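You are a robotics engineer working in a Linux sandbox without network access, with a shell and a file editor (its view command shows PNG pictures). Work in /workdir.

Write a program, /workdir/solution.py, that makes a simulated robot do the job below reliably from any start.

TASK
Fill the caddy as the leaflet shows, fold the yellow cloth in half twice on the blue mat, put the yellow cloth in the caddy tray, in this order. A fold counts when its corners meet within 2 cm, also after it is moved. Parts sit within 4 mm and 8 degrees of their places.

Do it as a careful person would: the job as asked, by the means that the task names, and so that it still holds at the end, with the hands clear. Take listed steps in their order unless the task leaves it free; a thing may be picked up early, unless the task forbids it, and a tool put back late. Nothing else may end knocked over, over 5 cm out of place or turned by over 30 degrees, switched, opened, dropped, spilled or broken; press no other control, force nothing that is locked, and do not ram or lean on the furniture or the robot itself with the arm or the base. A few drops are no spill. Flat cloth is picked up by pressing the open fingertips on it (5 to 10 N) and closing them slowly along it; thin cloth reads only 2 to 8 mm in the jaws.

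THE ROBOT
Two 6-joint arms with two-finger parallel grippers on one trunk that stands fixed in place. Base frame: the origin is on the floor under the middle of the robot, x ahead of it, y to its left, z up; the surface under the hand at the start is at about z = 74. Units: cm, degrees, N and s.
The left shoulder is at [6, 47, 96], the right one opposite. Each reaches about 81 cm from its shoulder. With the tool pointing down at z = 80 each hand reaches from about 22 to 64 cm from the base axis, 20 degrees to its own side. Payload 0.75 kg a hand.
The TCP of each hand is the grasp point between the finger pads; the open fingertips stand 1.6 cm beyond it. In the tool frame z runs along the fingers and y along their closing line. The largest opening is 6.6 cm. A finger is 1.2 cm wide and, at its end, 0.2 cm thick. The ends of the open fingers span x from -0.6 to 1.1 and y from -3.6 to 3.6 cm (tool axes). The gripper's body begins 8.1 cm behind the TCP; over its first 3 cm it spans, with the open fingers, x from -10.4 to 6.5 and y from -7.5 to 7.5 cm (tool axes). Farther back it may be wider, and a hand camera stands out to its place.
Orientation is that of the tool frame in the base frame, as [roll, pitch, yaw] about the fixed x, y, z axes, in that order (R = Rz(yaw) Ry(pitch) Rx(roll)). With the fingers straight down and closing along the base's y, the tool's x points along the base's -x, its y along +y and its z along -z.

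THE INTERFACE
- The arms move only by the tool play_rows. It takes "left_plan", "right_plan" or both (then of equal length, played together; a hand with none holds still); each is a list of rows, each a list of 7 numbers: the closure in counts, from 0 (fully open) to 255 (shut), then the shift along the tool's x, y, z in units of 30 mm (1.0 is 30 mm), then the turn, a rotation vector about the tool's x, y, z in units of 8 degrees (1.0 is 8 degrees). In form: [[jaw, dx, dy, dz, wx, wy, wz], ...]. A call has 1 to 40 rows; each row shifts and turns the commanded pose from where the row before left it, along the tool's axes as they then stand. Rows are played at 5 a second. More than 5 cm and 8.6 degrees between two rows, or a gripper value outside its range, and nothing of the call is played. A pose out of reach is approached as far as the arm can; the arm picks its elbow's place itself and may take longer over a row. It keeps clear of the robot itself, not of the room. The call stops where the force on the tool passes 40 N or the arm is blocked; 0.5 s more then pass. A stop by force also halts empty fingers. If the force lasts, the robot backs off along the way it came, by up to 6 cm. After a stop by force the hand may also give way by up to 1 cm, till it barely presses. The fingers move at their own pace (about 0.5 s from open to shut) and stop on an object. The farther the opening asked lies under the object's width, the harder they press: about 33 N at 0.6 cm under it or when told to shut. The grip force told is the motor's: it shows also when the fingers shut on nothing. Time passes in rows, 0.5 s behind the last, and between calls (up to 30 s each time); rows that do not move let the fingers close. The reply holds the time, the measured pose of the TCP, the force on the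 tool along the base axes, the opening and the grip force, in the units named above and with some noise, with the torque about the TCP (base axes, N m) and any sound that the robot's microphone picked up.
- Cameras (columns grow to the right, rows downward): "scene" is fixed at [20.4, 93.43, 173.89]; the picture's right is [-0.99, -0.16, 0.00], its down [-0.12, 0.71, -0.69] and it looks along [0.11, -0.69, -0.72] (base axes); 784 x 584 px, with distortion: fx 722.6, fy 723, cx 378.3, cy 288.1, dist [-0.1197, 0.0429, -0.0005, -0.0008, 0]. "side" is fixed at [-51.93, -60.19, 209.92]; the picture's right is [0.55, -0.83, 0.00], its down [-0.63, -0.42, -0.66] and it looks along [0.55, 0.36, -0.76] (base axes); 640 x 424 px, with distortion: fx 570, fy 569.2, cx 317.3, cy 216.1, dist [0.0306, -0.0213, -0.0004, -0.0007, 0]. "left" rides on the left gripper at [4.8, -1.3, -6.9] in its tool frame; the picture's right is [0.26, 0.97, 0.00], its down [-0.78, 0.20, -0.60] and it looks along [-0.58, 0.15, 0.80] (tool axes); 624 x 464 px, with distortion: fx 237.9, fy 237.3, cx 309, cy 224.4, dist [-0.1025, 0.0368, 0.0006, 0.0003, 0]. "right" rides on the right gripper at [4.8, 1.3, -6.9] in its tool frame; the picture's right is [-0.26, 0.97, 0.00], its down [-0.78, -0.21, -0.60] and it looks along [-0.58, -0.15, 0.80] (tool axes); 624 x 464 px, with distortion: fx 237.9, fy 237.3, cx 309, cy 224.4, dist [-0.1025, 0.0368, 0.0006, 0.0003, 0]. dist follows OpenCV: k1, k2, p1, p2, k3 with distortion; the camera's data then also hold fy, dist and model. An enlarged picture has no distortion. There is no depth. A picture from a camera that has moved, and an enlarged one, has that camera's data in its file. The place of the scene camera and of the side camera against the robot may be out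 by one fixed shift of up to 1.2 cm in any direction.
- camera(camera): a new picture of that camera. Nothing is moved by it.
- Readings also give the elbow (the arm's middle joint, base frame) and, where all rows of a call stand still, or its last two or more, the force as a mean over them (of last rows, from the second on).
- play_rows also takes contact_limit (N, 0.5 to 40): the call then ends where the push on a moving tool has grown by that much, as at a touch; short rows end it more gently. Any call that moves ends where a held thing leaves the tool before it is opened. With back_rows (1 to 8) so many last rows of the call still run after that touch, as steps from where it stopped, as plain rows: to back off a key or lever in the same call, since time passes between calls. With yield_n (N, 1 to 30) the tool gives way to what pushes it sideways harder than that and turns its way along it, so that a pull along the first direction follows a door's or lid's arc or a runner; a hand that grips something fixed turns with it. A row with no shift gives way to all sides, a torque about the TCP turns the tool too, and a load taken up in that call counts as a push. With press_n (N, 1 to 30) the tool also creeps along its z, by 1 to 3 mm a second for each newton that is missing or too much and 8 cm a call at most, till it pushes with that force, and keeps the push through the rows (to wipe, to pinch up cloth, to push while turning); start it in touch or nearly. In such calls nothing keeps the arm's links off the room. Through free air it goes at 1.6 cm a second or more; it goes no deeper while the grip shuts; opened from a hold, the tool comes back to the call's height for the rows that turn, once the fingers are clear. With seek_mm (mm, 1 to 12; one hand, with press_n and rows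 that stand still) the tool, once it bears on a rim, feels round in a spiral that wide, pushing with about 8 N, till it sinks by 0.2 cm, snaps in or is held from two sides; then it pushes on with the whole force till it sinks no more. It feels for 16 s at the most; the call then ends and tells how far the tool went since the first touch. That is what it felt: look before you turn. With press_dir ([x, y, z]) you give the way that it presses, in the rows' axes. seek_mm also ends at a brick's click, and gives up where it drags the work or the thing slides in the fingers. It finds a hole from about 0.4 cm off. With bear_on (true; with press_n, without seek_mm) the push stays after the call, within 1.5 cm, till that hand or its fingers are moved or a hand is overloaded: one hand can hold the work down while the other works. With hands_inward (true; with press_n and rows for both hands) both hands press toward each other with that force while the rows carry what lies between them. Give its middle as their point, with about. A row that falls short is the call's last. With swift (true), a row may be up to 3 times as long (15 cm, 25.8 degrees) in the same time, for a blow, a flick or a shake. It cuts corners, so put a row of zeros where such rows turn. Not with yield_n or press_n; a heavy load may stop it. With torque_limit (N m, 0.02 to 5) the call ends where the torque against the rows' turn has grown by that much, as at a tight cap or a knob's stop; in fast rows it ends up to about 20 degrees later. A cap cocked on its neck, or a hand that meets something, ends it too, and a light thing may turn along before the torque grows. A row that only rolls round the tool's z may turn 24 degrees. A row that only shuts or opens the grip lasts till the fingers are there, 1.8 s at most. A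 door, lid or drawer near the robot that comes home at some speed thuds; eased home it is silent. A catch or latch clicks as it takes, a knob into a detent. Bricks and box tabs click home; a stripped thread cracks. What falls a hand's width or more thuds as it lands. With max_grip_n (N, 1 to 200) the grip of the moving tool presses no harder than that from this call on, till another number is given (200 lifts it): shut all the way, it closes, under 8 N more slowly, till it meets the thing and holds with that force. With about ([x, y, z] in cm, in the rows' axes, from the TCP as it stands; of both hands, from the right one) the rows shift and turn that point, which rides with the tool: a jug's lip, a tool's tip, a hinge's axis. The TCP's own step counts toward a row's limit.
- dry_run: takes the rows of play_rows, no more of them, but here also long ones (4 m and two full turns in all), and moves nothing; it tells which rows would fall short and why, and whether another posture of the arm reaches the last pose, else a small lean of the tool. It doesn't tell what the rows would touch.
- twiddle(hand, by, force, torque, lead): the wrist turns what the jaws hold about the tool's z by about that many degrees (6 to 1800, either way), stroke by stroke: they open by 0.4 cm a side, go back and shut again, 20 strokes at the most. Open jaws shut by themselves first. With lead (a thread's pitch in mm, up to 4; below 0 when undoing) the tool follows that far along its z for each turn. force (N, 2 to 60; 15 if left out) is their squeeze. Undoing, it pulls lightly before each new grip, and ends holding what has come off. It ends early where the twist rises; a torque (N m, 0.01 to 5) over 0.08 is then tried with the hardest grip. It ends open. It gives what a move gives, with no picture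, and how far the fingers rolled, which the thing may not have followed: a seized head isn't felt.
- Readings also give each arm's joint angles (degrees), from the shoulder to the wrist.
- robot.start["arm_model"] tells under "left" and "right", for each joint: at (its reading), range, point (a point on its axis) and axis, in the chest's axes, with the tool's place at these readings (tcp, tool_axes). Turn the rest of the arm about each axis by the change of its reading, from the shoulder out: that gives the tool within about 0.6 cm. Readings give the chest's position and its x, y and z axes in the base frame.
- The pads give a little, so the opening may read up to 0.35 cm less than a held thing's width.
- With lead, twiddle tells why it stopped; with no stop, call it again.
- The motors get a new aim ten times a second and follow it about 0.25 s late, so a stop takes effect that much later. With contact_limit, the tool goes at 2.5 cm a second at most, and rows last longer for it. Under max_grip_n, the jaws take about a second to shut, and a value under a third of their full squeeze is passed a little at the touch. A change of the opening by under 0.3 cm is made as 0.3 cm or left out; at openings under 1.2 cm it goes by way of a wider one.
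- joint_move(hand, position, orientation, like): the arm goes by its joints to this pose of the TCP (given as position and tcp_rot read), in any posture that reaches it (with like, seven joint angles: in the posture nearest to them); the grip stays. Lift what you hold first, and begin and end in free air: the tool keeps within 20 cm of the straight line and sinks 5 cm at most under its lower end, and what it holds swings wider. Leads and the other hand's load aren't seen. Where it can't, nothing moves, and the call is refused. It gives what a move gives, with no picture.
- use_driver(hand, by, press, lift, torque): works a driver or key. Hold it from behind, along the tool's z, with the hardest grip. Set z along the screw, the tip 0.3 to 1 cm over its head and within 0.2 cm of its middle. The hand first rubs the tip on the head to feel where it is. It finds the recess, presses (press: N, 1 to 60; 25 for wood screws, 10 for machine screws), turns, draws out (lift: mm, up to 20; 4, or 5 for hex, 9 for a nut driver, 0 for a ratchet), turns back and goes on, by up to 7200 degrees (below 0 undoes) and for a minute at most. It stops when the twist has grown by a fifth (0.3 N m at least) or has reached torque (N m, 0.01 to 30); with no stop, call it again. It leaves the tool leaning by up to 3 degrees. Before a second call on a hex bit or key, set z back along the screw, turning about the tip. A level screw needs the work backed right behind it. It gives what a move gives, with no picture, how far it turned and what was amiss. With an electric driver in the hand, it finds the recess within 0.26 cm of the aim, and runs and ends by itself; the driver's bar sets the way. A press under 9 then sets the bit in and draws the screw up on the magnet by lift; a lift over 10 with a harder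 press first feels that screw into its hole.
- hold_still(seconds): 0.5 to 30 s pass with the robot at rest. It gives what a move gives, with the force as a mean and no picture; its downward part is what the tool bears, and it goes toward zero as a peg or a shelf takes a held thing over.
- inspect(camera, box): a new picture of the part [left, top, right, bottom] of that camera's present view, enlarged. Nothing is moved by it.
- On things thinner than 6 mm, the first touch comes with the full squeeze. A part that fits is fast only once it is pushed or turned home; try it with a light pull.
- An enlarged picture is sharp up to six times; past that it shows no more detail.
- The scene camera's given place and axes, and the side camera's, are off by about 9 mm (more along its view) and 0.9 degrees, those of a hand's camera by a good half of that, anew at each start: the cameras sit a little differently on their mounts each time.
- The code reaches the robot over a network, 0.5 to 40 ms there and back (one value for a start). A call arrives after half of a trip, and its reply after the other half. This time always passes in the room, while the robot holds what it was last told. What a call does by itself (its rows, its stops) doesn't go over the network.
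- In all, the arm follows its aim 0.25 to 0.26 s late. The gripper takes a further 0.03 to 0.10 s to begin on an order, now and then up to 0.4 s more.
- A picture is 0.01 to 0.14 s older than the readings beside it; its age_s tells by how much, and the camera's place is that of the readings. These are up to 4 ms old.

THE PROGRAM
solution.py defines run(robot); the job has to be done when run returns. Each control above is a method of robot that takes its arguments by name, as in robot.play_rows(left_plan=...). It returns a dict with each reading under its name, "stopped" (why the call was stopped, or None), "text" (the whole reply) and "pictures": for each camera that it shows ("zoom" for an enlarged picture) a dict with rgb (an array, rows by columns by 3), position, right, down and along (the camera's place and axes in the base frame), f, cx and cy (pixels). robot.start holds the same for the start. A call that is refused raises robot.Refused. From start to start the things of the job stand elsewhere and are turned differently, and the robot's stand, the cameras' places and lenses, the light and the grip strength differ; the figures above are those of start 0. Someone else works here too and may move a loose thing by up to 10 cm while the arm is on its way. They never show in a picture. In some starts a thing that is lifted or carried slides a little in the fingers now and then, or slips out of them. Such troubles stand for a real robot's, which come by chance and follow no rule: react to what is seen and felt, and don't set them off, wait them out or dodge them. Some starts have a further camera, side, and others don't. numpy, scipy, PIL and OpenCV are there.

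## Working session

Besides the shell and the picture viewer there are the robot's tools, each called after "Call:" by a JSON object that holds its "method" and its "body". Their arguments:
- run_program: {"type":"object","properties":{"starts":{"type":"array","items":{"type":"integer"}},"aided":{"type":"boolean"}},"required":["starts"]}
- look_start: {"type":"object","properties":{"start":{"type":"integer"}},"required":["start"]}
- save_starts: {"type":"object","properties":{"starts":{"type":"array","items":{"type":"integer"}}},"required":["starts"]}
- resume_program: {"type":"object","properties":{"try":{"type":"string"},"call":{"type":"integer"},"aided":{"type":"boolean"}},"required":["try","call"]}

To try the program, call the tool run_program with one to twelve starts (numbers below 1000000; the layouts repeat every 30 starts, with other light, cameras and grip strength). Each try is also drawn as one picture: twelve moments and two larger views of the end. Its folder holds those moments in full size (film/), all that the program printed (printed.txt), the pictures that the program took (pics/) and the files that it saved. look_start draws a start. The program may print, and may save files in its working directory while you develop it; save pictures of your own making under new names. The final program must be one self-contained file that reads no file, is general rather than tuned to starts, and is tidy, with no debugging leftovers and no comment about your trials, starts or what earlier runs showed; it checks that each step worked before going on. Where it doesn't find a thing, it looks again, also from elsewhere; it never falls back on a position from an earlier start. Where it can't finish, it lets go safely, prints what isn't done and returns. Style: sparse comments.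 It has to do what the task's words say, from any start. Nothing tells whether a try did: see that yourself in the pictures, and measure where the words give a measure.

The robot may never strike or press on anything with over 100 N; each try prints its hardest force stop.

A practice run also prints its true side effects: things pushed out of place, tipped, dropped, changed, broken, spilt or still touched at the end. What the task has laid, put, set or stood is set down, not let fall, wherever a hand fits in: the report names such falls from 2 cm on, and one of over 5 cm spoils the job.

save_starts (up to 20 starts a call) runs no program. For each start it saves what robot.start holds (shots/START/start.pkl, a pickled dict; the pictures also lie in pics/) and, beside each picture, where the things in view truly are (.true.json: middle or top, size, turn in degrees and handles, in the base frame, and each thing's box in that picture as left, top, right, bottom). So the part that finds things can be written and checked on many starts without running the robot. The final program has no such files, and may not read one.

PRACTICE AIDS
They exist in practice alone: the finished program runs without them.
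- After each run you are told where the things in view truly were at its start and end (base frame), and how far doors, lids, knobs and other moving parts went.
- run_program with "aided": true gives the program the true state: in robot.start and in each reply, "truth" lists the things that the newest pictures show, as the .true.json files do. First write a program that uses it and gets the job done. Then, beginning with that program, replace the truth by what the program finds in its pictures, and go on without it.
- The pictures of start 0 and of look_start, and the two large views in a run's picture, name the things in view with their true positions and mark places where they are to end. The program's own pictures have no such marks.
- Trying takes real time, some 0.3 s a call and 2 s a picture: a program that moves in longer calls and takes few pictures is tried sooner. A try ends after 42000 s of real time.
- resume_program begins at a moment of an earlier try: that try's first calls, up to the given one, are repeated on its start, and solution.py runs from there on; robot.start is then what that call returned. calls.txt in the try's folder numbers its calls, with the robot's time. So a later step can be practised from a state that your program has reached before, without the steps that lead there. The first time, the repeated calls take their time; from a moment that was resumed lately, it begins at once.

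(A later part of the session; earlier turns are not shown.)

```bash
cd /workdir && cat src/p6_cloth.py dev/cl.py dev/x6.py dev/x7.py dev/x5.py
```

```text
# ---------------------------------------------------------------- handling cloth

CLOTH = 29.5
TIP = 1.6


class Patch:
    """The cloth as it lies on the table, seen from above."""

    CELL = 0.2

    def __init__(self, views, near, level=MAT_TOP + 0.2):
        spots = grid(near, 46, self.CELL)
        yellow, ground = np.zeros((2,) + spots.shape[:2], bool)
        for view in views:
            pixels = view.project(at_height(spots, level))
            yellow |= sample(view.mask("yellow"), pixels) > 0.5
            ground |= sample(view.mask("blue") | view.mask("wood"), pixels) > 0.5
        ground = cv2.morphologyEx(np.uint8(ground), cv2.MORPH_OPEN, disc(1)) > 0
        labels, _ = ndimage.label(cv2.morphologyEx(np.uint8(yellow & ~ground), cv2.MORPH_CLOSE, disc(2)))
        mask = ndimage.binary_fill_holes(labels == 1 + np.bincount(labels.ravel(), minlength=2)[1:].argmax())
        self.points, self.area = spots[mask], mask.sum() * self.CELL ** 2
        if self.area < 15:
            raise Trouble("the cloth is not in view")
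        columns, rows = cv2.findContours(np.uint8(mask), cv2.RETR_EXTERNAL, cv2.CHAIN_APPROX_NONE)[0][0][:, 0].T
        self.rim = spots[rows, columns]
        self.bare = cv2.dilate(np.uint8(ground), disc(4))[rows, columns] > 0

    def around(self, point, radius):
        return self.points[norm(self.points - point) < radius]

    def inward(self, point, radius=4):
        return unit(self.around(point, radius).mean(0) - point)

    def angle(self, point, radius):
        """The angle that the cloth fills round a point of its rim."""
        return 360 * len(self.around(point, radius)) * self.CELL ** 2 / (np.pi * radius ** 2)

    def farthest(self, way):
        return self.rim[(self.rim @ way).argmax()]


def fingertips(arm):
    return (arm.tool @ [0, 0, TIP, 1])[:3]


def pinches(arm, point, ridge):
    """Poses with both fingertips on the point, closing about square to the ridge, and their cost."""
    options = []
    for turn in range(-40, 41, 8):
        for yaw in (ridge + turn, ridge + turn + 180):
            for tilt in range(-24, 49, 4):
                tool = backed(pose(point, point[2], yaw, tilt * heading(yaw)), TIP)
                if arm.stretch(tool) < 60 and arm.reaches(tool, 57.5 + abs(tilt) / 18):
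                    backward = heading(yaw) @ arm.outward(point) < -0.3
                    options.append(((turn / 20) ** 2 + (tilt / 40) ** 2 + backward, tool))
    if not options:
        raise Trouble(f"the {arm.name} hand does not reach the cloth")
    return sorted(options, key=lambda option: option[0])


def hand_cloud(arm, tool):
    matrix, wrist = pose_frame(tool), backed(tool, arm.HAND)[:3]
    way = at_height(-arm.outward(wrist), 0.5)
    forearm = wrist + block((0, 12), (-3, 3), (-3, 3)) @ [way, at_height(left_of(way), 0), (0, 0, 1)]
    return np.concatenate([hand_points(arm.OPEN) @ matrix[:3, :3].T + matrix[:3, 3], forearm])


def pinch_pair(aims):
    """For each arm's point and ridge, a pose that leaves room for the other hand."""
    (right, first), (left, second) = ((arm, pinches(arm, *aim)[:60]) for arm, aim in aims.items())
    trees = [KDTree(hand_cloud(right, tool)) for _, tool in first]
    clouds = [np.concatenate([hand_cloud(left, shifted(tool, z=z)) for z in (0, 4, 8)]) for _, tool in second]
    for _, i, j in sorted((a[0] + b[0], i, j) for i, a in enumerate(first) for j, b in enumerate(second)):
        if trees[i].query(clouds[j], distance_upper_bound=2.5)[0].min() > 2.5:
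            return {right: first[i][1], left: second[j][1]}
    raise Trouble("there is no room for both hands")


def dangling(arm, point, spin, lean=(0, 0)):
    """The pose with the fingertips at this point in the air, leaning farther out only where it must."""
    out = arm.outward(point)
    most = min(48 + 3 * (point[2] - TABLE), 90) - lean @ out
    tools = [backed(pose(point, point[2], spin, lean + tilt * out), TIP)
             for tilt in sorted(np.arange(-40, max(most, 1), 2), key=abs)]
    for tool in tools:
        if arm.reaches(tool, min(57.5 + norm(tool[3:5]) / 18, 60)):
            return tool
    tool = min(tools, key=arm.stretch)
    return shifted(tool, min(60 - arm.stretch(tool), 0) * out)


def sweep(stops, step=3.0, wait=1):
    """Move one or both hands through their stops, keeping time with each other."""
    legs = {arm: [arm.pose, *map(arm.unwound, poses)] for arm, poses in stops.items()}
    ways = np.diff(list(legs.values()), axis=1)
    counts = np.maximum(norm(ways[..., :3]) / step, norm(ways[..., 3:]) / 7).max(0).astype(int) + 1
    return follow({arm: np.concatenate([np.linspace(a, b, n + 1)[1:] for a, b, n in zip(poses, poses[1:], counts)])
                   for arm, poses in legs.items()}, wait=wait)


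def pinch(arm, tool, opening):
    """Press the open fingertips down, close them along the table and tell whether they hold cloth."""
    arm.opening = opening
    arm.settle(shifted(tool, z=0.4), 0.25, 2, height=0.4)
    arm.press([arm.row()] * 5, 5)
    note_('pressed', arm.name, tool, arm.pose[:3] - tool[:3], arm.force); look(arm)
    rows = []
    for arm.opening in np.linspace(opening, 0, 6)[1:]:
        rows.append(arm.row())
    arm.press(rows + [arm.row()], 5)
    g = arm.pose[:3] - tool[:3], arm.gap, arm.grip
    arm.move(shifted(arm.pose, z=2.5), step=1, wait=1)
    note_('closed', *g, 'lifted', arm.pose[:3] - tool[:3], arm.gap, arm.grip); look(arm)
    return arm.gap > 0.06


def lowest_tip(views, grip):
    """The lowest point of the cloth that hangs from the grip, or None."""
    plane = grid(grip, 15, 0.3).reshape(-1, 2)
    masks = [np.float32(cv2.dilate(np.uint8(view.mask("yellow")), disc(1.5))) for view in views]
    for z in np.arange(max(grip[2] - 1.5 * CLOTH, RIM + 2), grip[2] - 0.5 * CLOTH, 0.3):
        spots = at_height(plane, z)
        for view, mask in zip(views, masks):
            spots = spots[sample(mask, view.project(spots)) > 0.5] if len(spots) else spots
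        if len(spots) > 2:
            return np.median(spots, 0)
    return None


def outside(place, size, points):
    """How far the points lie outside a rectangle; negative inside it."""
    local = placed(np.array([0, 0, -place[2]]), np.asarray(points)[..., :2] - place[:2])
    return (np.abs(local) - size / 2).max(-1)


def choose_bench(left, right, mat, caddy):
    """Where both hands can spread the cloth: its near right corner and the way its right edge runs."""
    spots, options = grid(mat[:2] - CLOTH / 2, 16, 1.0).reshape(-1, 1, 2), []

    def excess(values):
        return np.maximum(values, 0).max(-1)

    for yaw in range(-30, 22, 3):
        def at(*points):
            return spots + placed(np.array([0, 0, yaw]), CLOTH * np.array(points))

        def distance(arm, *points):
            return norm(at(*points) - arm.shoulder[:2])

        off_mat = outside(mat, MAT_SIZE, at(*[(x, y) for x in (0, 0.5, 1) for y in (0, 1)]))
        lacking = np.max([excess(distance(right, (0, 0)) - 69), excess(distance(right, (1.1, 0)) - 76.7),
                          excess(24 - distance(left, (0, 1))), excess(distance(left, (0.85, 0.55)) - 70),
                          excess(24 - at((0, 0), (0, 1))[..., 0]), excess(off_mat - 5),
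                          excess(3.5 - outside(caddy, CADDY_SIZE, at(*[(x / 7, 0) for x in range(9)])))], 0)
        cost = 20 * lacking + np.maximum(off_mat + 2, 0).sum(-1) + 0.3 * excess(distance(right, (0, 0)) - 59)
        options.append((cost.min(), *spots[cost.argmin(), 0], yaw))
    return np.array(min(options)[1:])
class Dev:
    def __init__(s, robot, L, R, mat, caddy):
        s.robot, s.L, s.R, s.mat, s.caddy = robot, L, R, mat, caddy
        s.bench = choose_bench(L, R, mat, caddy); s.yaw = s.bench[2]; note_('bench', s.bench)
    def at(s, x, y, z=0): return placed(s.bench, [x, y, MAT_TOP + z])
    def shot(s, tag, cam='scene'): shot(s.robot, tag, cam)
    def peer(s, arm, point, distance, spin=0):
        ahead = arm.outward(point)
        stances = [facing(at_height(point, TABLE), distance, bearing(ahead) + spin, tilt * ahead) for tilt in range(10, 61, 5)]
        arm.opening = arm.OPEN
        arm.move(next((t for t in stances if arm.reaches(t, 58)), within_reach(arm, stances[0])), wait=1)
        return look(arm)
    def release(s, *arms):
        for a in arms: a.opening = 3.0
        sweep({a: [a.pose, a.pose, a.pose, shifted(a.pose, z=10)] for a in arms}, wait=0)
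    def go(s, span, *stops, **k):
        sweep({s.L: [dangling(s.L, s.at(x, 1 + span, z), s.yaw - 60) for x, z in stops],
               s.R: [dangling(s.R, s.at(x, 1, z), s.yaw + 60) for x, z in stops]}, **k)
        note_('at', fingertips(s.L), fingertips(s.R), s.L.gap, s.R.gap)
    def take_edge(s):
        L = s.L; tried = []
        for n in range(4):
            P = Patch([s.peer(L, s.mat[:2] + [3, 0], 38)], s.mat[:2])
            rim = P.rim[::2]
            odd = np.array([abs(P.angle(p, 2.5) - 90) + abs(P.angle(p, 6) - 90) for p in rim])
            cost = [min(odd[np.abs(norm(rim - p) - 7.5) < .5].min(initial=300), 300) + 2 * abs(P.angle(p, 3) - 170) + sum(500 * (norm(p - q) < 5) for q in tried) for p in rim]
            E = rim[np.argmin(cost)]; tried.append(E); inw = P.inward(E, 3)
            note_('area', P.area, 'E', E, TRUTH['yellow cloth']['own_corners'])
            t = pinch(L, E + 0.8 * inw, bearing(inw))
            if 0.06 < L.gap < 0.27 or n == 3: return t
            s.release(L)
    def level(s, point, way, back=0):
        return backed(pose(point, point[2], way, 90 * heading(way)), back)
    def find_tip(s, near, ways, back):
        views = []
        for way in ways:
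            s.R.move(s.level(near, s.way + way, back), wait=1); views.append(look(s.R))
        tip = lowest_tip(views, fingertips(s.L))
        note_('tip', tip, min(TRUTH['yellow cloth']['own_corners'], key=lambda c: c[2]), 'grip', fingertips(s.L), s.R.joints)
        return tip
    def hand_over(s):
        L, R = s.L, s.R; H = at_height(R.shoulder[:2] + 67 * R.outward(s.at(10, 14)), 120); s.way = bearing(R.outward(H)) + 42
        R.opening = R.OPEN
        sweep({L: [dangling(L, fingertips(L) + [0, 0, 25], L.pose[5]), dangling(L, H, bearing(L.outward(H)))],
               R: [pose((40, -22), 100, s.way, 45 * heading(s.way)), s.level(at_height(H, 93), s.way - 14, 22)]}, 4)
        tip = s.find_tip(at_height(H, 93), (-14, 14), 22)
        s.length = norm(tip - fingertips(L)); s.shot('hung')
        turn = wrap(s.way + 180 - bearing(tip - fingertips(L))); turn -= np.clip(turn, -40, 40)
        note_('length', s.length, 'turn', turn)
        goal = fingertips(L) + [0, 0, 91 - tip[2]]
        L.move(dangling(L, goal, L.pose[5] + turn), wait=2)
        near = goal + rot([0, 0, turn]) @ (tip - H)
        tip = s.find_tip(at_height(near, 92.5), (14, -14), 11)
        grasp = tip + 1.3 * unit(fingertips(L) - tip)
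        R.move(s.level(grasp, s.way, 7), wait=1); look(R)
        R.move(s.level(grasp, s.way, 0), step=2, wait=1); R.settle(s.level(grasp, s.way, 0), 0.4, 2, height=0.3); look(R)
        R.jaws(0, rows=4); look(R); note_('caught', R.gap, R.pose[:3] - grasp); s.shot('caught')
        s.length = norm(fingertips(L) - R.pose[:3])
    def second_corner(s):
        L, R = s.L, s.R; span = s.length - 1
        s.go(span, (29, 28), step=4, wait=1); s.shot('hung AP')
        s.go(span, (20, 21), (4, 5), (1, 3), step=3); s.shot('laid AP')
        s.release(L)
        P = Patch([s.peer(L, s.at(20, 15), 30)], s.mat[:2])
        B = P.farthest(heading(s.yaw)); inw = P.inward(B); note_('B', B, inw, P.angle(B, 2.5), P.angle(B, 5), norm(B - fingertips(R)[:2]))
        pinch(L, B + 1.5 * inw, bearing(inw))
    def spread(s):
        L, R = s.L, s.R
        span = min(norm(fingertips(L) - fingertips(R)), 26); note_('span', span)
        sweep({a: [dangling(a, fingertips(a) + [0, 0, 16], a.pose[5])] for a in (L, R)}, 4, wait=0)
        s.go(span, (20, 30), (31, 29), step=4, wait=1); s.shot('hung AB')
        s.go(span, (25, 25), (4, 4), (1, 2), step=3); s.shot('laid AB')
        s.release(L, R); R.move(pose((32, -20), 98, 40))
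        P = Patch([s.peer(L, s.at(14, 14), 40)], s.mat[:2]); note_('area', P.area); s.shot('end')
    def spread_away(s):
        L, R = s.L, s.R
        span = min(norm(fingertips(L) - fingertips(R)), 25.5); note_('span', span)
        sweep({a: [dangling(a, at_height(fingertips(a), max(fingertips(a)[2], 90)), a.pose[5])] for a in (L, R)}, 4, wait=0)
        s.go(span, (8, 31), (-4, 30), step=4, wait=1); s.shot('hung AB')
        s.go(span, (2, 26), (22, 7), (26, 5), step=3); s.shot('laid away')
        s.release(L, R)
    def corner_near(s, arm, c, inw, span=6):
        P = Patch([look(arm)], c); rim = P.rim[norm(P.rim - c) < span]
        new = rim[(rim @ inw).argmin()]; note_('corner', arm.name, new, new - c, P.angle(new, 2.5), P.bare[norm(P.rim - new) < 1.5].mean(), TRUTH['yellow cloth']['own_corners'])
        return new
    def scoop(s, arm, tool, c, inw, depth):
        for n in range(3):
            arm.opening = arm.OPEN
            arm.move(raised(arm.pose, 81), shifted(tool, z=6), wait=1)
            new = s.corner_near(arm, c, inw); tool = shifted(tool, new - c); c = new; arm.move(shifted(tool, z=1.5), wait=1)
            if pinch(arm, tool, arm.OPEN): return
        raise Trouble('no pinch')
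    def take_two(s, cr, cl, body, depth):
        e = unit(cl - cr); f = left_of(e) * np.sign(left_of(e) @ body)
        aims = {s.R: (cr, unit(f + e)), s.L: (cl, unit(f - e))}
        tools = pinch_pair({a: (at_height(c + depth * i, MAT_TOP), bearing(i)) for a, (c, i) in aims.items()})
        L, R = s.L, s.R; L.opening = R.opening = R.OPEN; note_('take', *tools.values())
        R.move(raised(R.pose, 86), shifted(tools[R], -14 * R.outward(cr), 12))
        L.move(shifted(tools[L], z=6))
        for a, (c, i) in aims.items(): s.scoop(a, tools[a], c, i, depth)
    def lay_fold(s, corner, f, e, width, depth):
        L, R = s.L, s.R; inset = depth / 2 ** .5
        aims = {R: (corner, unit(f + e)), L: (corner + width * e, unit(f - e))}
        grips = {a: c + depth * i for a, (c, i) in aims.items()}
        grips[L] = grips[L] - s.slack * e
        tools = pinch_pair({a: (at_height(grips[a], MAT_TOP), bearing(aims[a][1])) for a in aims}); note_('tools', *tools.values())
        def stop(a, x, z): return dangling(a, at_height(grips[a] + x * f, MAT_TOP + z), tools[a][5], tools[a][3:5])
        def go(*stops, **k):
            sweep({a: [stop(a, *p) for p in stops] for a in aims}, **k); note_('at', fingertips(L), fingertips(R), L.gap, R.gap)
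        hang = CLOTH - inset
        old = unit(fingertips(L) - fingertips(R))[:2]; body = left_of(old) * np.sign(left_of(e) @ f)
        up = {a: [dangling(a, at_height(fingertips(a)[:2] + x * body, MAT_TOP + z), a.pose[5], a.pose[3:5]) for x, z in ((4, 15), (4, hang + 4))] for a in aims}
        sweep({a: up[a] + [stop(a, -7, hang + 3)] for a in aims}, 4, wait=3); s.shot('hung')
        go((-5, hang - 1), (0, hang - 4.5), (12.5, hang - 14.5), step=2.5); s.shot('half')
        go((8, 11.5), (2.5, 7.5), step=2)
        for a, (c, i) in aims.items():
            new = s.corner_near(a, c, i, 8); aims[a] = new, i
        e = unit(aims[L][0] - aims[R][0]); f = left_of(e) * np.sign(left_of(e) @ f); note_('width', norm(aims[L][0] - aims[R][0]))
        for a, (c, i) in aims.items():
            ridge = heading(tools[a][5]); grips[a] = c + depth * ridge * np.sign(ridge @ i)
        go((1, 4), (0, 1.2), step=1.5); go((0, .8), step=1); look(L); look(R); s.shot('folded')
        for a in aims: a.opening = 2.5
        sweep({a: [a.pose] * 2 for a in aims}, wait=1)
        sweep({a: [shifted(a.pose, z=12)] for a in aims}, wait=0)
        R.move(shifted(R.pose, -16 * R.outward(R.pose), 4), pose((32, -28), 96, 40))
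        P = Patch([s.peer(L, aims[R][0] + width / 2 * e + 7 * f, 18 + width / 2)], s.mat[:2]); s.shot('released')
        return P, f, e
    def fold1(s, depth):
        L, R = s.L, s.R; f, e = heading(s.yaw), heading(s.yaw + 90)
        R.move(dangling(R, s.at(0, -12, 16), s.yaw + 60))
        P = Patch([s.peer(L, s.at(3, 14), 36)], s.mat[:2]); note_('area', P.area)
        s.take_two(P.farthest(-f - e), P.farthest(e - f), f, depth)
        return s.lay_fold(s.bench[:2] + 2 * f + e, f, e, CLOTH, depth)
    def fold2(s, depth):
        f, e = heading(s.yaw), heading(s.yaw + 90); P = Patch([look(s.L)], s.mat[:2]); c = P.farthest(-f - e)
        s.take_two(c, P.farthest(f - e), e, depth)
        return s.lay_fold(c + 3 * f + 3 * e, e, f, CLOTH / 2, depth)
    def carry(s, P, f, e):
        L, R = s.L, s.R; c = P.farthest(-f - e); inw = unit(f + e); park(L)
        tool = pinches(R, at_height(c + 2.8 * inw, MAT_TOP), bearing(inw))[0][1]
        s.scoop(R, tool, c, inw, 2.8)
        way = heading(s.caddy[2] + 135); goal = placed(s.caddy, [0, -3]) - 7.5 * way
        put = pinches(R, at_height(goal, FLOOR + .8), bearing(way))[0][1]
        def stop(x, z): return dangling(R, at_height(goal + x * way, FLOOR + z), put[5], put[3:5])
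        sweep({R: [dangling(R, at_height(c + 10 * inw, MAT_TOP + 23), tool[5]), stop(12, 23)]}, 3, wait=2); s.shot('carried'); note_(R.gap)
        sweep({R: [stop(19, 18), stop(14, 14), stop(2, 3), put]}, 2); s.shot('put')
        R.jaws(4, 2, 1); R.move(shifted(R.pose, z=10)); s.peer(R, placed(s.caddy, [0, -3]), 26); s.shot('end')
def rolled(point, yaw, m, roll): return backed(pose(point, point[2], yaw, -roll * m), TIP)
def run(robot):
    d = Dev(*restore(robot)); L, R = d.L, d.R; L.opening = 0
    try:
        yaw = -6.5; f = heading(yaw); m = heading(yaw - 90); c = np.array([39.5, 1.5])
        R.swing(pose((34, -30), 98, 20))
        def stop(x, z, roll): return rolled(at_height(c + x * m, MAT_TOP + z), yaw, m, roll)
        L.move(stop(-21, 14, 0), stop(-21, 13.2, 0), step=2, wait=1); d.shot('over')
        L.move(stop(-9, 10.3, 0), stop(-5, 7, 6), stop(-1.5, 3, 18), stop(0, 1.3, 42), step=4.5, wait=1); d.shot('down')
        L.jaws(1.6); L.move(shifted(L.pose, 4 * m, 3), pose(c + 4 * m, 90, yaw), step=1.5)
        P = Patch([d.peer(L, c - 7 * m, 24)], c); d.shot('released'); park(L)
        c = P.points.mean(0); c = c + m * ((P.points[np.abs((P.points - c) @ f) < 1] - c) @ m).max()
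        tool = rolled(at_height(c - 1.2 * m, MAT_TOP + .3), yaw, m, 5); R.opening = 5; note_('crease', c, R.stretch(tool))
        R.move(shifted(tool, z=8), wait=1); look(R); R.move(shifted(tool, z=2), wait=1)
        pinch(R, tool, 5); d.shot('pinched')
        yaw = d.caddy[2] + 90; m = heading(d.caddy[2])
        def put(u, z, roll): return rolled(placed(d.caddy, [u, -3, TABLE + z]), yaw, m, roll)
        R.move(put(-15, 4.5, 35), put(-8, 4, 40), step=1.5, wait=1); d.shot('wall')
        R.move(put(0, 2.5, 40), put(5, 1.7, 42), step=1.5, wait=1); d.shot('in')
        R.jaws(1.6); R.move(shifted(R.pose, 3 * m, 3), shifted(R.pose, 4 * m, 10), step=1.5); d.peer(R, placed(d.caddy, [0, -3]), 24); d.shot('end')
    except Trouble as e: print(e)
    finally: dump(); print('t', NOW[0], round(time.time() - T0))
def rolled(point, yaw, m, roll): return backed(pose(point, point[2], yaw, -roll * m), TIP)
def run(robot):
    d = Dev(*restore(robot)); L, R = d.L, d.R
    try:
        yaw = -6.5; f = heading(yaw); m = heading(yaw - 90); c = np.array([39.5, 1.5])
        for roll, w, deep in ((48, 3.4, 1.6), (55, 4.0, 2.2), (35, 3.4, 1.2)):
            P = Patch([d.peer(R, c - 4 * m, 22)], c, MAT_TOP + .9)
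            c = P.points.mean(0); c = c + m * ((P.points[np.abs((P.points - c) @ f) < 1] - c) @ m).max()
            up = at_height(-m * np.cos(np.radians(roll)), np.sin(np.radians(roll)))
            def low(x, z, w): return rolled(at_height(c + x * m, MAT_TOP + .15 + z) + w / 2 * up, yaw, m, roll)
            R.opening = w; note_('crease', c, R.joints_for(low(1.5, .3, w)))
            R.swing(low(3, 6, w)); R.move(low(1.5, 1, w), wait=1); R.settle(low(1.5, .15, w), .3, 3, height=.12); note_(R.pose - low(1.5, 0, w), R.force); look(R)
            R.move(low(-deep, 0, w), step=1, wait=1); note_(R.pose - low(-deep, 0, w), R.force); look(R)
            rows = []
            for R.opening in np.linspace(w, 0, 5)[1:]: rows.append(R.row((0, -w / 8 / 3 * .5, 0, 0, 0, 0)))
            R.play(rows + [R.row()] * 2); R.move(shifted(R.pose, z=2.5), wait=1); note_(R.gap, R.grip); look(R); d.shot('held')
            R.move(low(-1, 1.3, 0), wait=1); R.jaws(1.6); R.move(shifted(R.pose, 3 * m, 3), shifted(R.pose, 4 * m, 10), step=1.5); R.swing(pose((36, -5), 92, 50, (10, 15)))
    except Trouble as e: print(e)
    finally: dump(); print('t', NOW[0], round(time.time() - T0))
def run(robot):
    d = Dev(*restore(robot)); L = d.L; d.slack = 0.2
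    try:
        d.carry(*d.fold2(1.8))
    except Trouble as e: print(e)
    finally: dump(); print('t', NOW[0], round(time.time() - T0))
```

```bash
cd /workdir && cat dev/hook.py dev/mk.sh dev/st.py dev/state.py dev/x4.py dev/off.py dev/pics.py dev/zs.py dev/tv.py dev/bench.py; ls runs; ls runs/030* | head -30
```

```text
import pickle, time
np.set_printoptions(precision=2, suppress=True, linewidth=200)
LOG = dict(views=[], ev=[]); T0 = time.time(); TRUTH = {}; LAST = {}; NCALL = [0]; NOW = [0]
def note_(*a):
    with open('log.txt', 'a') as f: print('[%d %.0f %.0f]' % (NCALL[0], NOW[0], time.time() - T0), *a, file=f)
def dump(): pickle.dump(LOG, open('log.pkl', 'wb'))
class Spy:
    def __init__(s, robot):
        s.r = robot; s.start = robot.start; s.Refused = robot.Refused; s.take(robot.start)
        LOG['start'] = {k: v for k, v in robot.start.items() if k != 'pictures'}
    def take(s, r):
        LAST.update({a: b for a, b in r.items() if a.startswith(('left_', 'right_'))})
        NOW[0] = r.get('time', NOW[0]) or 0
        for t in r.get('truth') or []: TRUTH[t['name']] = dict(t, at=NCALL[0])
    def __getattr__(s, k):
        def f(**kw):
            r = getattr(s.r, k)(**kw); NCALL[0] += 1; s.take(r)
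            if r.get('stopped'): note_('STOP', k, r['stopped'])
            for name, pic in (r.get('pictures') or {}).items():
                LOG['views'].append(dict(call=NCALL[0], cam=kw.get('camera'), pic={a: b for a, b in pic.items() if a != 'rgb'},
                    reply=dict(LAST, truth=r.get('truth'))))
            return r
        return f
def shot(robot, tag, cam='scene'):
    robot.camera(camera=cam); t = TRUTH['yellow cloth']; LOG['views'][-1]['tag'] = tag
    note_('SHOT', tag, t['at'] == NCALL[0], t['own_corners'], t['lies_open'], t['top_z'], {k: v for k, v in t.items() if k not in ('name', 'centre', 'corners', 'top_z', 'own_corners', 'lies_open', 'box', 'at')})
#!/bin/sh
# dev/mk.sh experiment.py : solution.py = sources (without the final run) + hook + experiment
cd /workdir; cat $(ls src/p*.py | grep -v p9_) dev/hook.py "$@" > solution.py; python3 -m py_compile solution.py
STATE = {'L': np.array([0.0129, -0.4753, 0.2546, 1.5477, 0.057, -0.68, 0.0401, 0.0586, 0.0628, 0.1828, 0.3261, -0.1682, 0.2585, 0.4449, 0.7076, -0.6542, -0.2691]), 'R': np.array([0.2662, 0.1299, 0.0552, 1.1826, -2.2274, 5.4796, -0.0449, -0.0558, 0.0001, 0.1287, -0.1466, 0.048, -0.0271, -0.3352, -0.1941, 0.0497, 0.0594]), 'mat': np.array([50.6087, 18.0561, -99.2766]), 'caddy': np.array([49.9117, -17.2779, -99.2651]), 'bal': np.array([[1.0495, 1.0031, 0.9789], [1.0651, 1.0385, 1.0145]]), 'caddy_end': np.array([48.9742, -18.1364, -99.4154])}
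def restore(robot):
    robot = Spy(robot); L, R = Arm(robot, 'left'), Arm(robot, 'right'); LOG['state'] = STATE
    L.error, R.error = STATE['L'], STATE['R']; L.balance, R.balance = np.float32(STATE['bal'])
    return robot, L, R, STATE['mat'], STATE.get('caddy_end', STATE['caddy'])
import sys,pickle,glob,numpy as np
S=pickle.load(open(glob.glob('/workdir/runs/'+sys.argv[1])[0]+'/log.pkl','rb'))['state']
print('STATE = {'+', '.join('%r: np.array(%r)'%(k,np.asarray(v,float).round(4).tolist()) for k,v in S.items())+'}')
print('''def restore(robot):
    robot = Spy(robot); L, R = Arm(robot, 'left'), Arm(robot, 'right'); LOG['state'] = STATE
    L.error, R.error = STATE['L'], STATE['R']; L.balance, R.balance = np.float32(STATE['bal'])
    return robot, L, R, STATE['mat'], STATE.get('caddy_end', STATE['caddy'])''')
def run(robot):
    robot = Spy(robot); L, R = Arm(robot, 'left'), Arm(robot, 'right')
    try:
        s = survey_table(robot, L, R)
        LOG['state'] = dict(L=L.error, R=R.error, mat=s.mat, caddy=s.caddy, bal=(L.balance, R.balance))
        F = Filling(s); F.fill(); LOG['state']['caddy_end'] = F.caddy
        park(L); park(R); print('t', NOW[0], round(time.time() - T0))
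    except Trouble as e: print(e)
    finally: dump()
import sys, glob, pickle, os
sys.path.insert(0,'/workdir/dev')
exec(''.join(open(f).read() for f in sorted(glob.glob('/workdir/src/p*.py'))))
from mont import mont
import truth as TR
np.set_printoptions(precision=2,suppress=True,linewidth=200)
class Rb: pass
def load(run, state=True):
    run = sorted(glob.glob('/workdir/runs/'+run))[-1]
    D=pickle.load(open(run+'/log.pkl','rb')); rb=Rb(); rb.start=D['start']
    arms={n:Arm(rb,n) for n in ('left','right')}
    if state and 'state' in D: arms['left'].error=D['state']['L']; arms['right'].error=D['state']['R']
    if state and 'bal' in D.get('state',{}): arms['left'].balance,arms['right'].balance=D['state']['bal']
    fs=[f for f in sorted(glob.glob(run+'/pics/*.png')) if '/000_' not in f][-len(D['views']):]
    def view(i):
        l=D['views'][i]; a=arms[l['cam']]; a.note(l['reply'])
        v=View(a,dict(l['pic'],rgb=cv2.imread(fs[i])[...,::-1].copy())); v.call=l['call']; v.truth={t['name']:t for t in l['reply'].get('truth') or []}; v.tool=a.tool; v.log=l; v.file=fs[i]
        return v
    D.update(arms=arms,view=view,n=len(D['views']),files=fs,run=run)
    return D
def bgr(v): return cv2.imread(v.file)
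def dots(im,px,col=(0,0,255),r=1,k=1):
    for p in np.reshape(px,(-1,2)):
        if np.abs(p).max()<5000: cv2.circle(im,(int((p[0]*k+(k-1)/2)*16),int((p[1]*k+(k-1)/2)*16)),int(r*16),col,-1,cv2.LINE_AA,4)
def top(D,i,centre,half=22,cell=.07,z=74.35):
    l=D['views'][i]; sp=grid((0,0),half,cell); sp=np.stack([centre[0]-sp[...,1],centre[1]-sp[...,0]],-1)
    if l['cam'] in D['arms']: v=D['view'](i); cam=v.frame
    else: v=View(D['arms']['left'],dict(l['pic'],rgb=cv2.imread(D['files'][i]))); cam=v.reading
    im=np.uint8(sample(cv2.imread(D['files'][i]),v.project(at_height(sp,z),cam)))
    for t in l['reply'].get('truth') or []:
        if t['name']=='yellow cloth':
            for n,c in enumerate(t['own_corners']):
                p=(int((centre[1]-c[1]+half)/cell),int((centre[0]-c[0]+half)/cell)); cv2.circle(im,p,2,(0,0,255),-1); cv2.putText(im,str(n),p,0,.5,(0,0,255))
    return im
import sys,glob,cv2
sys.path.insert(0,'/workdir/dev')
from mont import mont
run=sorted(glob.glob('/workdir/runs/'+sys.argv[1]+'*'))[-1]
fs=[f for f in sorted(glob.glob(run+'/pics/*.png')) if '/000_' not in f]
sel=eval('fs[%s]'%sys.argv[2]) if ':' in sys.argv[2] else [fs[int(i)] for i in sys.argv[2].split(',')]
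cols=int(sys.argv[3]); w=int(sys.argv[4]) if len(sys.argv)>4 else 1260//cols
ims=[cv2.imread(f) for f in sel]
ims=[cv2.resize(i,(w,w*3//4),interpolation=cv2.INTER_AREA) for i in ims]
mont(ims,'/workdir/view/a.png',cols,1,['%d '%fs.index(f)+f.split('/')[-1][:-4] for f in sel]); print(len(fs))
exec(open('/workdir/dev/off.py').read())
D=load(sys.argv[1]+'*'); ids=list(eval('range(D["n"])[%s]'%sys.argv[2])) if ':' in sys.argv[2] else [int(i) for i in sys.argv[2].split(',')]
cols=int(sys.argv[3]); w=1200//cols; ims=[]; tags=[]
for i in ids:
    l=D['views'][i]; im=cv2.imread(D['files'][i]); h=cv2.cvtColor(cv2.GaussianBlur(im,(0,0),1.5),cv2.COLOR_BGR2HSV)
    m=cv2.morphologyEx(cv2.inRange(h,(20,165,50),(30,255,255)),cv2.MORPH_OPEN,disc(2)); n,lab,st,_=cv2.connectedComponentsWithStats(cv2.dilate(m,disc(8)))
    x,y,bw,bh=st[1+st[1:,4].argmax(),:4] if n>1 else (0,0,im.shape[1],im.shape[0]); b=[x,y,x+bw,y+bh]; r=max(bw,bh,90)*.56; k=w/2/r
    ims.append(cv2.warpAffine(im,np.array([[k,0,w/2-k*(b[0]+b[2])/2],[0,k,w/2-k*(b[1]+b[3])/2]]),(w,w),flags=cv2.INTER_CUBIC)); tags.append('%d %s'%(i,l.get('tag',l['cam'])))
mont(ims,'/workdir/view/a.png',cols,1,tags)
exec(open('/workdir/dev/off.py').read())
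D=load(sys.argv[1]+'*'); ids=[int(i) for i in sys.argv[2].split(',')]; c=[float(v) for v in sys.argv[3].split(',')]
cols=min(len(ids),int(sys.argv[4]) if len(sys.argv)>4 else 3); w=min(1200//cols,500)
mont([top(D,i,c[:2],c[2],2*c[2]/w) for i in ids],'/workdir/view/a.png',cols,1,[str(i) for i in ids])
from off import *
import time
D=load('013_start0',state=False); L,R=D['arms']['left'],D['arms']['right']
def bench(mat,caddy,xmin):
    best=(1e9,)
    spots=grid(mat[:2]-14,16,1.0).reshape(-1,1,2)
    for yaw in range(-48,25,3):
        at=lambda *p: spots+placed(np.array([0,0,yaw]),p)
        over=lambda v: np.maximum(v,0).max(-1)
        dR=lambda p: norm(p-R.shoulder[:2]); dL=lambda p: norm(p-L.shoulder[:2])
        hard=np.max([over(dR(at((1,1)))-70),over(dR(at((31,1)))-77.5),over(25-dL(at((1,27)))),over(dL(at((24,15)))-70),over(xmin-at((1,1),(1,27))[...,0]),
             over(3.5-outside(caddy,CADDY_SIZE,at(*[(x,0) for x in range(0,33,4)]))), over(outside(mat,MAT_SIZE,at((0,0),(0,28),(28,0),(28,28)))-5)],0)
        soft=np.maximum(outside(mat,MAT_SIZE,at((0,0),(0,28),(28,0),(28,28),(14,0),(14,28)))+2,0).sum(-1)+.3*over(dR(at((1,1)))-60)
        c=20*hard+soft; i=c.argmin(); best=min(best,(c[i],hard[i],tuple(np.r_[spots[i,0],yaw])))
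    return best
for s in range(30):
    t=TR.load(s); c=np.r_[t['caddy']['centre'][:2],t['caddy']['yaw']]; m=np.r_[t['blue mat']['top'][:2],c[2]]
    _,h,b=bench(m,c,25); b=np.array(b)
    P=placed(b,[(1,1),(1,27),(1,36.4),(24,15.4)])
    print(s,'%.1f'%h,b,'rel %.0f'%(b[2]-c[2]-90),'R %.0f'%norm(P[0]-R.shoulder[:2]),'L',norm(P[1:]-L.shoulder[:2]).round(),'x',P[:2,0].round(),'off',outside(m,MAT_SIZE,placed(b,[(0,0),(0,28),(14,0),(14,28),(28,0),(28,28)])).round())
003_start2
004_start2
005_start0
005_start2
005_start3
005_start5
006_start0
006_start3
006_start9
007_start0
007_start3
007_start9
008_start0
008_start12
008_start20
008_start28
008_start29
008_start4
009_start28
010_start0
011_start12
012_start7
013_start0
013_start4
013_start5
013_start9
014_start0
015_start0
016_start0
017_start0
018_start0
019_start0
020_start0
021_start0
022_start0
023_start0
024_start0
025_start0
026_start0
027_start0
028_start0
029_start0
030_start0
calls.txt
film
film.png
log.pkl
log.txt
pics
printed.txt
solution.py
```

```bash
cd /workdir && cat src/p5_caddy.py; cat runs/029_start0/log.txt | cut -c1-400; cat runs/029_start0/printed.txt | head
```

```text
# ---------------------------------------------------------------- filling the caddy

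def block(*spans):
    ticks = [np.linspace(low, high, int((high - low) / 1.7) + 2) for low, high in spans]
    return np.stack(np.meshgrid(*ticks), -1).reshape(-1, 3)


HAND_BODY = np.concatenate([block((-1.9, 2.4), (-7.5, 7.5), (-9.8, -7)), block((3, 6.7), (-2.4, 2.4), (-9.3, -7)),
                            block((-3.6, 2.5), (-3, 3), (-22, -10)), block((-10.6, -4), (-2.4, 2.4), (-14, -9.7))])


def hand_points(opening):
    fingers = [(x * min(0.6 + 0.42 * d, 2.8), side * (opening / 2 + y * np.clip(0.55 * d - 0.2, 0.2, 2.5)), 1.6 - d)
               for d in np.arange(0, 8.5, 0.9) for x in (-1, 0, 1) for y in (0, 1) for side in (-1, 1)]
    return np.concatenate([fingers, HAND_BODY])


def holding(point, yaw, tilt):
    """The pose that has the point between its fingertips, with a level closing line."""
    return shifted(pose(point, point[2], yaw, tilt * heading(yaw)), -0.4 * np.sin(np.radians(tilt)) * heading(yaw))


def backed(tool, distance):
    return np.r_[tool[:3] - distance * pose_frame(tool)[:3, 2], tool[3:]]


def grip_height(item):
    return max(4.6, item.shoulder - 1.8)


Grasp = namedtuple("Grasp", "arm tilt take put room")


class Filling:
    def __init__(self, survey):
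        self.left, self.right = survey.arms
        self.caddy = survey.caddy
        self.spots, self.seated = {}, []
        for item in ITEMS:
            spot = find_item(survey.views, item, self.caddy, 42)
            if spot is not None:
                self.spots[item] = at_height(spot, TABLE)

    def well(self, item):
        return placed(self.caddy, [item.well, WELL_ROW, FLOOR])

    def room(self, arm, tool, hand, item):
        """Least distance from these points of the hand, and from the forearm, to all but the item."""
        matrix = pose_frame(tool)
        wrist = backed(tool, arm.HAND)[:3]
        forearm = wrist - at_height(np.outer(range(0, 25, 3), arm.outward(wrist)), 4)
        points = np.concatenate([hand @ matrix[:3, :3].T + matrix[:3, 3], forearm])
        xy, z = points[:, :2], points[:, 2]
        local = placed(np.array([0, 0, -self.caddy[2]]), xy - self.caddy[:2])
        outside = (np.abs(local) - CADDY_SIZE / 2).max(1)
        gaps = [z - TABLE, np.maximum(xy[:, 0] - 18.5, z - 83),
                np.maximum(np.abs(outside + 0.25) - 0.25, z - WALL_TOP),
                np.max([outside, WELL_ROW - 3 - local[:, 1], z - RIM], 0) + 0.7]
        for other, spot in self.spots.items():
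            if other is not item:
                gaps += [np.maximum(norm(xy - spot[:2]) - width / 2, z - spot[2] - top)
                         for width, top in ((other.width, other.shoulder), (other.cap_width, other.height))]
        return np.min(gaps)

    def best_yaw(self, arm, item, foot, tilt, spare, wanted):
        hand, best = hand_points(min(item.width + spare, arm.OPEN)), (-9, None)
        for turn in sorted(range(-140, 141, 10), key=abs):
            tool = holding(foot + [0, 0, grip_height(item)], bearing(arm.outward(foot)) + turn, tilt)
            path = tool, backed(tool, 3), backed(tool, 6), backed(tool, 10)
            if arm.reaches(tool, 59.8) and arm.reaches(path[-1], 59.8):
                room = min(wanted, *(self.room(arm, p, hand, item) for p in path)) - abs(turn) / 600
                best = max(best, (room, tool[5]), key=lambda option: option[0])
        return best

    def plan(self, item, source, target):
        options = []
        for arm in (self.right, self.left):
            for tilt in range(0, 69, 4):
                put_room, put = self.best_yaw(arm, item, target, tilt, 0.5, 0.9)
                if put is not None:
                    take_room, take = self.best_yaw(arm, item, source, tilt, 2.0, 1.5)
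                    if take is not None:
                        options.append(Grasp(arm, tilt, take, put, min(put_room, 0.6 * take_room)))
        return max(options, key=lambda grasp: grasp.room - grasp.tilt / 200, default=None)

    def overview(self, arm, point, distance=36, turn=0):
        park(self.left if arm is self.right else self.right)
        ahead = arm.outward(point)
        stances = [facing(at_height(point, TABLE + 3), distance, bearing(ahead) + turn, tilt * ahead)
                   for tilt in range(10, 51, 5)]
        travel(arm, next((s for s in stances if arm.reaches(s, 57)), within_reach(arm, stances[0])))
        view = look(arm)
        caddy = track_caddy(view, self.caddy)
        if caddy is not None:
            self.caddy = caddy
        return view

    def pick(self, item, grasp):
        arm, spot = grasp.arm, self.spots[item]
        park(self.left if arm is self.right else self.right)
        arm.opening = arm.OPEN
        tool = holding(spot + [0, 0, grip_height(item)], grasp.take, grasp.tilt)
        travel(arm, backed(tool, 10))
        seen = find_item([look(arm)], item, spot, 1.2, spot[2])
        if seen is None:
            raise Trouble(f"the {item.name} is no longer where it stood")
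        if norm(seen - spot[:2]) > 0.7:
            tool, spot = shifted(tool, seen - spot[:2]), at_height(seen, spot[2])
        arm.opening = min(item.width + 2.0, arm.OPEN)
        arm.move(backed(tool, 7), backed(tool, 1), step=2.5, wait=1)
        arm.settle(tool, 0.15, 5, height=0.2)
        foot = (np.linalg.inv(arm.tool) @ [*spot, 1])[:3] * [1, 0, 1]
        arm.jaws(item.width - 0.2, rows=5, wait=1)
        arm.jaws(0)
        note_('grip', arm.gap, arm.grip, seen - spot[:2], foot); LOG['ev'].append((NCALL[0], item.name, foot, arm.tool))
        if abs(arm.gap - item.width) > 0.6:
            raise Trouble(f"the {item.name} was not gripped")
        return foot

    def carry(self, item, grasp, foot, target):
        arm = grasp.arm
        tool = holding(target, grasp.put, grasp.tilt)
        tool[:3] = target - pose_frame(tool)[:3, :3] @ foot
        rim = at_height(item.width / 2 * heading(np.arange(0, 360, 45)), 0) @ arm.tool[:3, :3] + foot
        hand = np.concatenate([hand_points(item.width), rim])
        for lift in range(6, 16):
            top = arm.pose[2] + lift
            stops = raised(arm.pose, top), arm.unwound(raised(tool, top))
            if all(self.room(arm, p, hand, item) > 2 for p in np.linspace(*stops, 30)):
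                break
        arm.move(*stops, shifted(tool, z=1), step=2.5, wait=1)
        return tool

    def seat(self, item, grasp, foot):
        """Dip the tipped item's low edge into the well, draw it against the wall and right it."""
        arm, well, ahead = grasp.arm, self.well(item), heading(grasp.put)
        self.carry(item, grasp, foot, at_height(well, RIM + 1))

        def footed(forward, aside, z, tip):
            tool = holding(well, grasp.put, grasp.tilt + tip)
            tool[:3] = at_height(well[:2] + forward * ahead + aside * left_of(ahead), RIM + z)
            tool[:3] -= pose_frame(tool)[:3, :3] @ foot
            return tool

        def depth():
            return RIM - (arm.tool @ [*foot, 1])[2]

        def rep(tag):
            d = (arm.tool @ [*foot, 1])[:3] - well; note_(tag, np.array([d[:2] @ ahead, d[:2] @ left_of(ahead), d[2] - 2.6]), arm.gap, arm.force); look(arm)
        for aside, sweep in ((0, 0.25), (0.2, 0.5), (-0.2, 0.5)):
            arm.settle(footed(sweep + 0.1, aside, 0.9, 9), 0.12, 5, foot, 0.3)
            rep('hover')
            arm.move(footed(sweep, aside, -0.5, 9), footed(0, aside + 0.1, -0.7, 9),
                     footed(-sweep, aside - 0.1, -0.9, 9), footed(-sweep / 2, aside, -1.7, 0),
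                     step=0.15, turn=1.5, wait=1)
            rep('dipped')
            if depth() > 0.7:
                break
        arm.move(shifted(arm.pose, z=depth() - 3.0), step=0.4, wait=1)
        rep('down')
        arm.jaws(item.width + 0.5, rows=2)
        arm.move(backed(arm.pose, 10), step=2.5)
        arm.opening = arm.OPEN

    def fill(self):
        for item in ITEMS:
            views = [self.overview(self.right, self.spots[item], 30, turn) for turn in (35, -35)]
            for other in ITEMS[ITEMS.index(item):]:
                seen = find_item(views, other, self.spots[other], 12)
                if seen is not None:
                    if other is item or norm(seen - self.spots[other][:2]) > .4: note_('again', other.name, seen - self.spots[other][:2])
                    self.spots[other] = at_height(seen, TABLE)
            grasp = self.plan(item, self.spots[item], self.well(item))
            note_(item.name, grasp and (grasp.arm.name, np.array(grasp[1:])))
            if grasp is None or grasp.room < -0.35:
                continue
            foot = self.pick(item, grasp)
            self.seat(item, grasp, foot)
            old = self.caddy
            view = self.overview(grasp.arm, placed(self.caddy, [0, 5]))
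            self.spots[item] = self.well(item)
            seen = find_item([view], item, self.well(item), 1.2, FLOOR)
            note_('done', self.caddy - old, None if seen is None else seen - self.well(item)[:2], TRUTH[item.name]['foot_top_z'], TRUTH[item.name]['tilt'])

[0 391 1] bench [31.86  3.31 -9.  ]
[3 398 16] SHOT over True [[34.6, 19.5, 76.9], [35.8, 24.6, 77.3], [34.2, 24.4, 76.8], [34.5, 22.2, 76.7]] 0.09 91.4 {}
[5 400 22] SHOT down True [[32.8, 12.6, 74.3], [33.9, 14.4, 75.1], [32.2, 14.8, 74.3], [34.1, 14.4, 74.3]] 0.24 79.6 {}
[10 406 32] SHOT released True [[32.8, 12.7, 74.3], [33.8, 14.4, 75.1], [32.3, 14.9, 74.3], [34.1, 14.5, 74.3]] 0.27 76.7 {}
[11 410 34] crease [39.49 -0.81] 56.5287639273097
[16 416 43] pressed right [39.61  0.24 76.04  0.57  4.97 -6.5 ] [ 0.22  0.38 -0.13] [-6.6 -9.   8.7]
[19 420 61] closed [0.45 0.53 0.03] 0.81 33.4 lifted [0.21 0.05 1.62] 0.31 33.3
[21 420 62] SHOT pinched True [[31.8, 10.0, 74.3], [32.5, 11.4, 75.1], [31.1, 11.9, 74.3], [33.1, 11.9, 74.3]] 0.25 78.4 {}
[23 423 76] SHOT wall True [[39.3, 0.4, 74.4], [40.0, 1.8, 75.0], [38.6, 2.3, 74.5], [40.6, 2.2, 74.3]] 0.25 79.5 {}
[25 426 89] SHOT in True [[37.7, -11.5, 74.5], [37.9, -10.8, 75.5], [36.9, -10.2, 74.5], [38.9, -10.1, 74.5]] 0.25 77.5 {}
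[30 432 99] SHOT end True [[37.7, -11.5, 74.5], [37.9, -10.7, 75.6], [36.9, -10.1, 74.5], [38.9, -10.0, 74.5]] 0.27 76.5 {}
t 431.7 99
```

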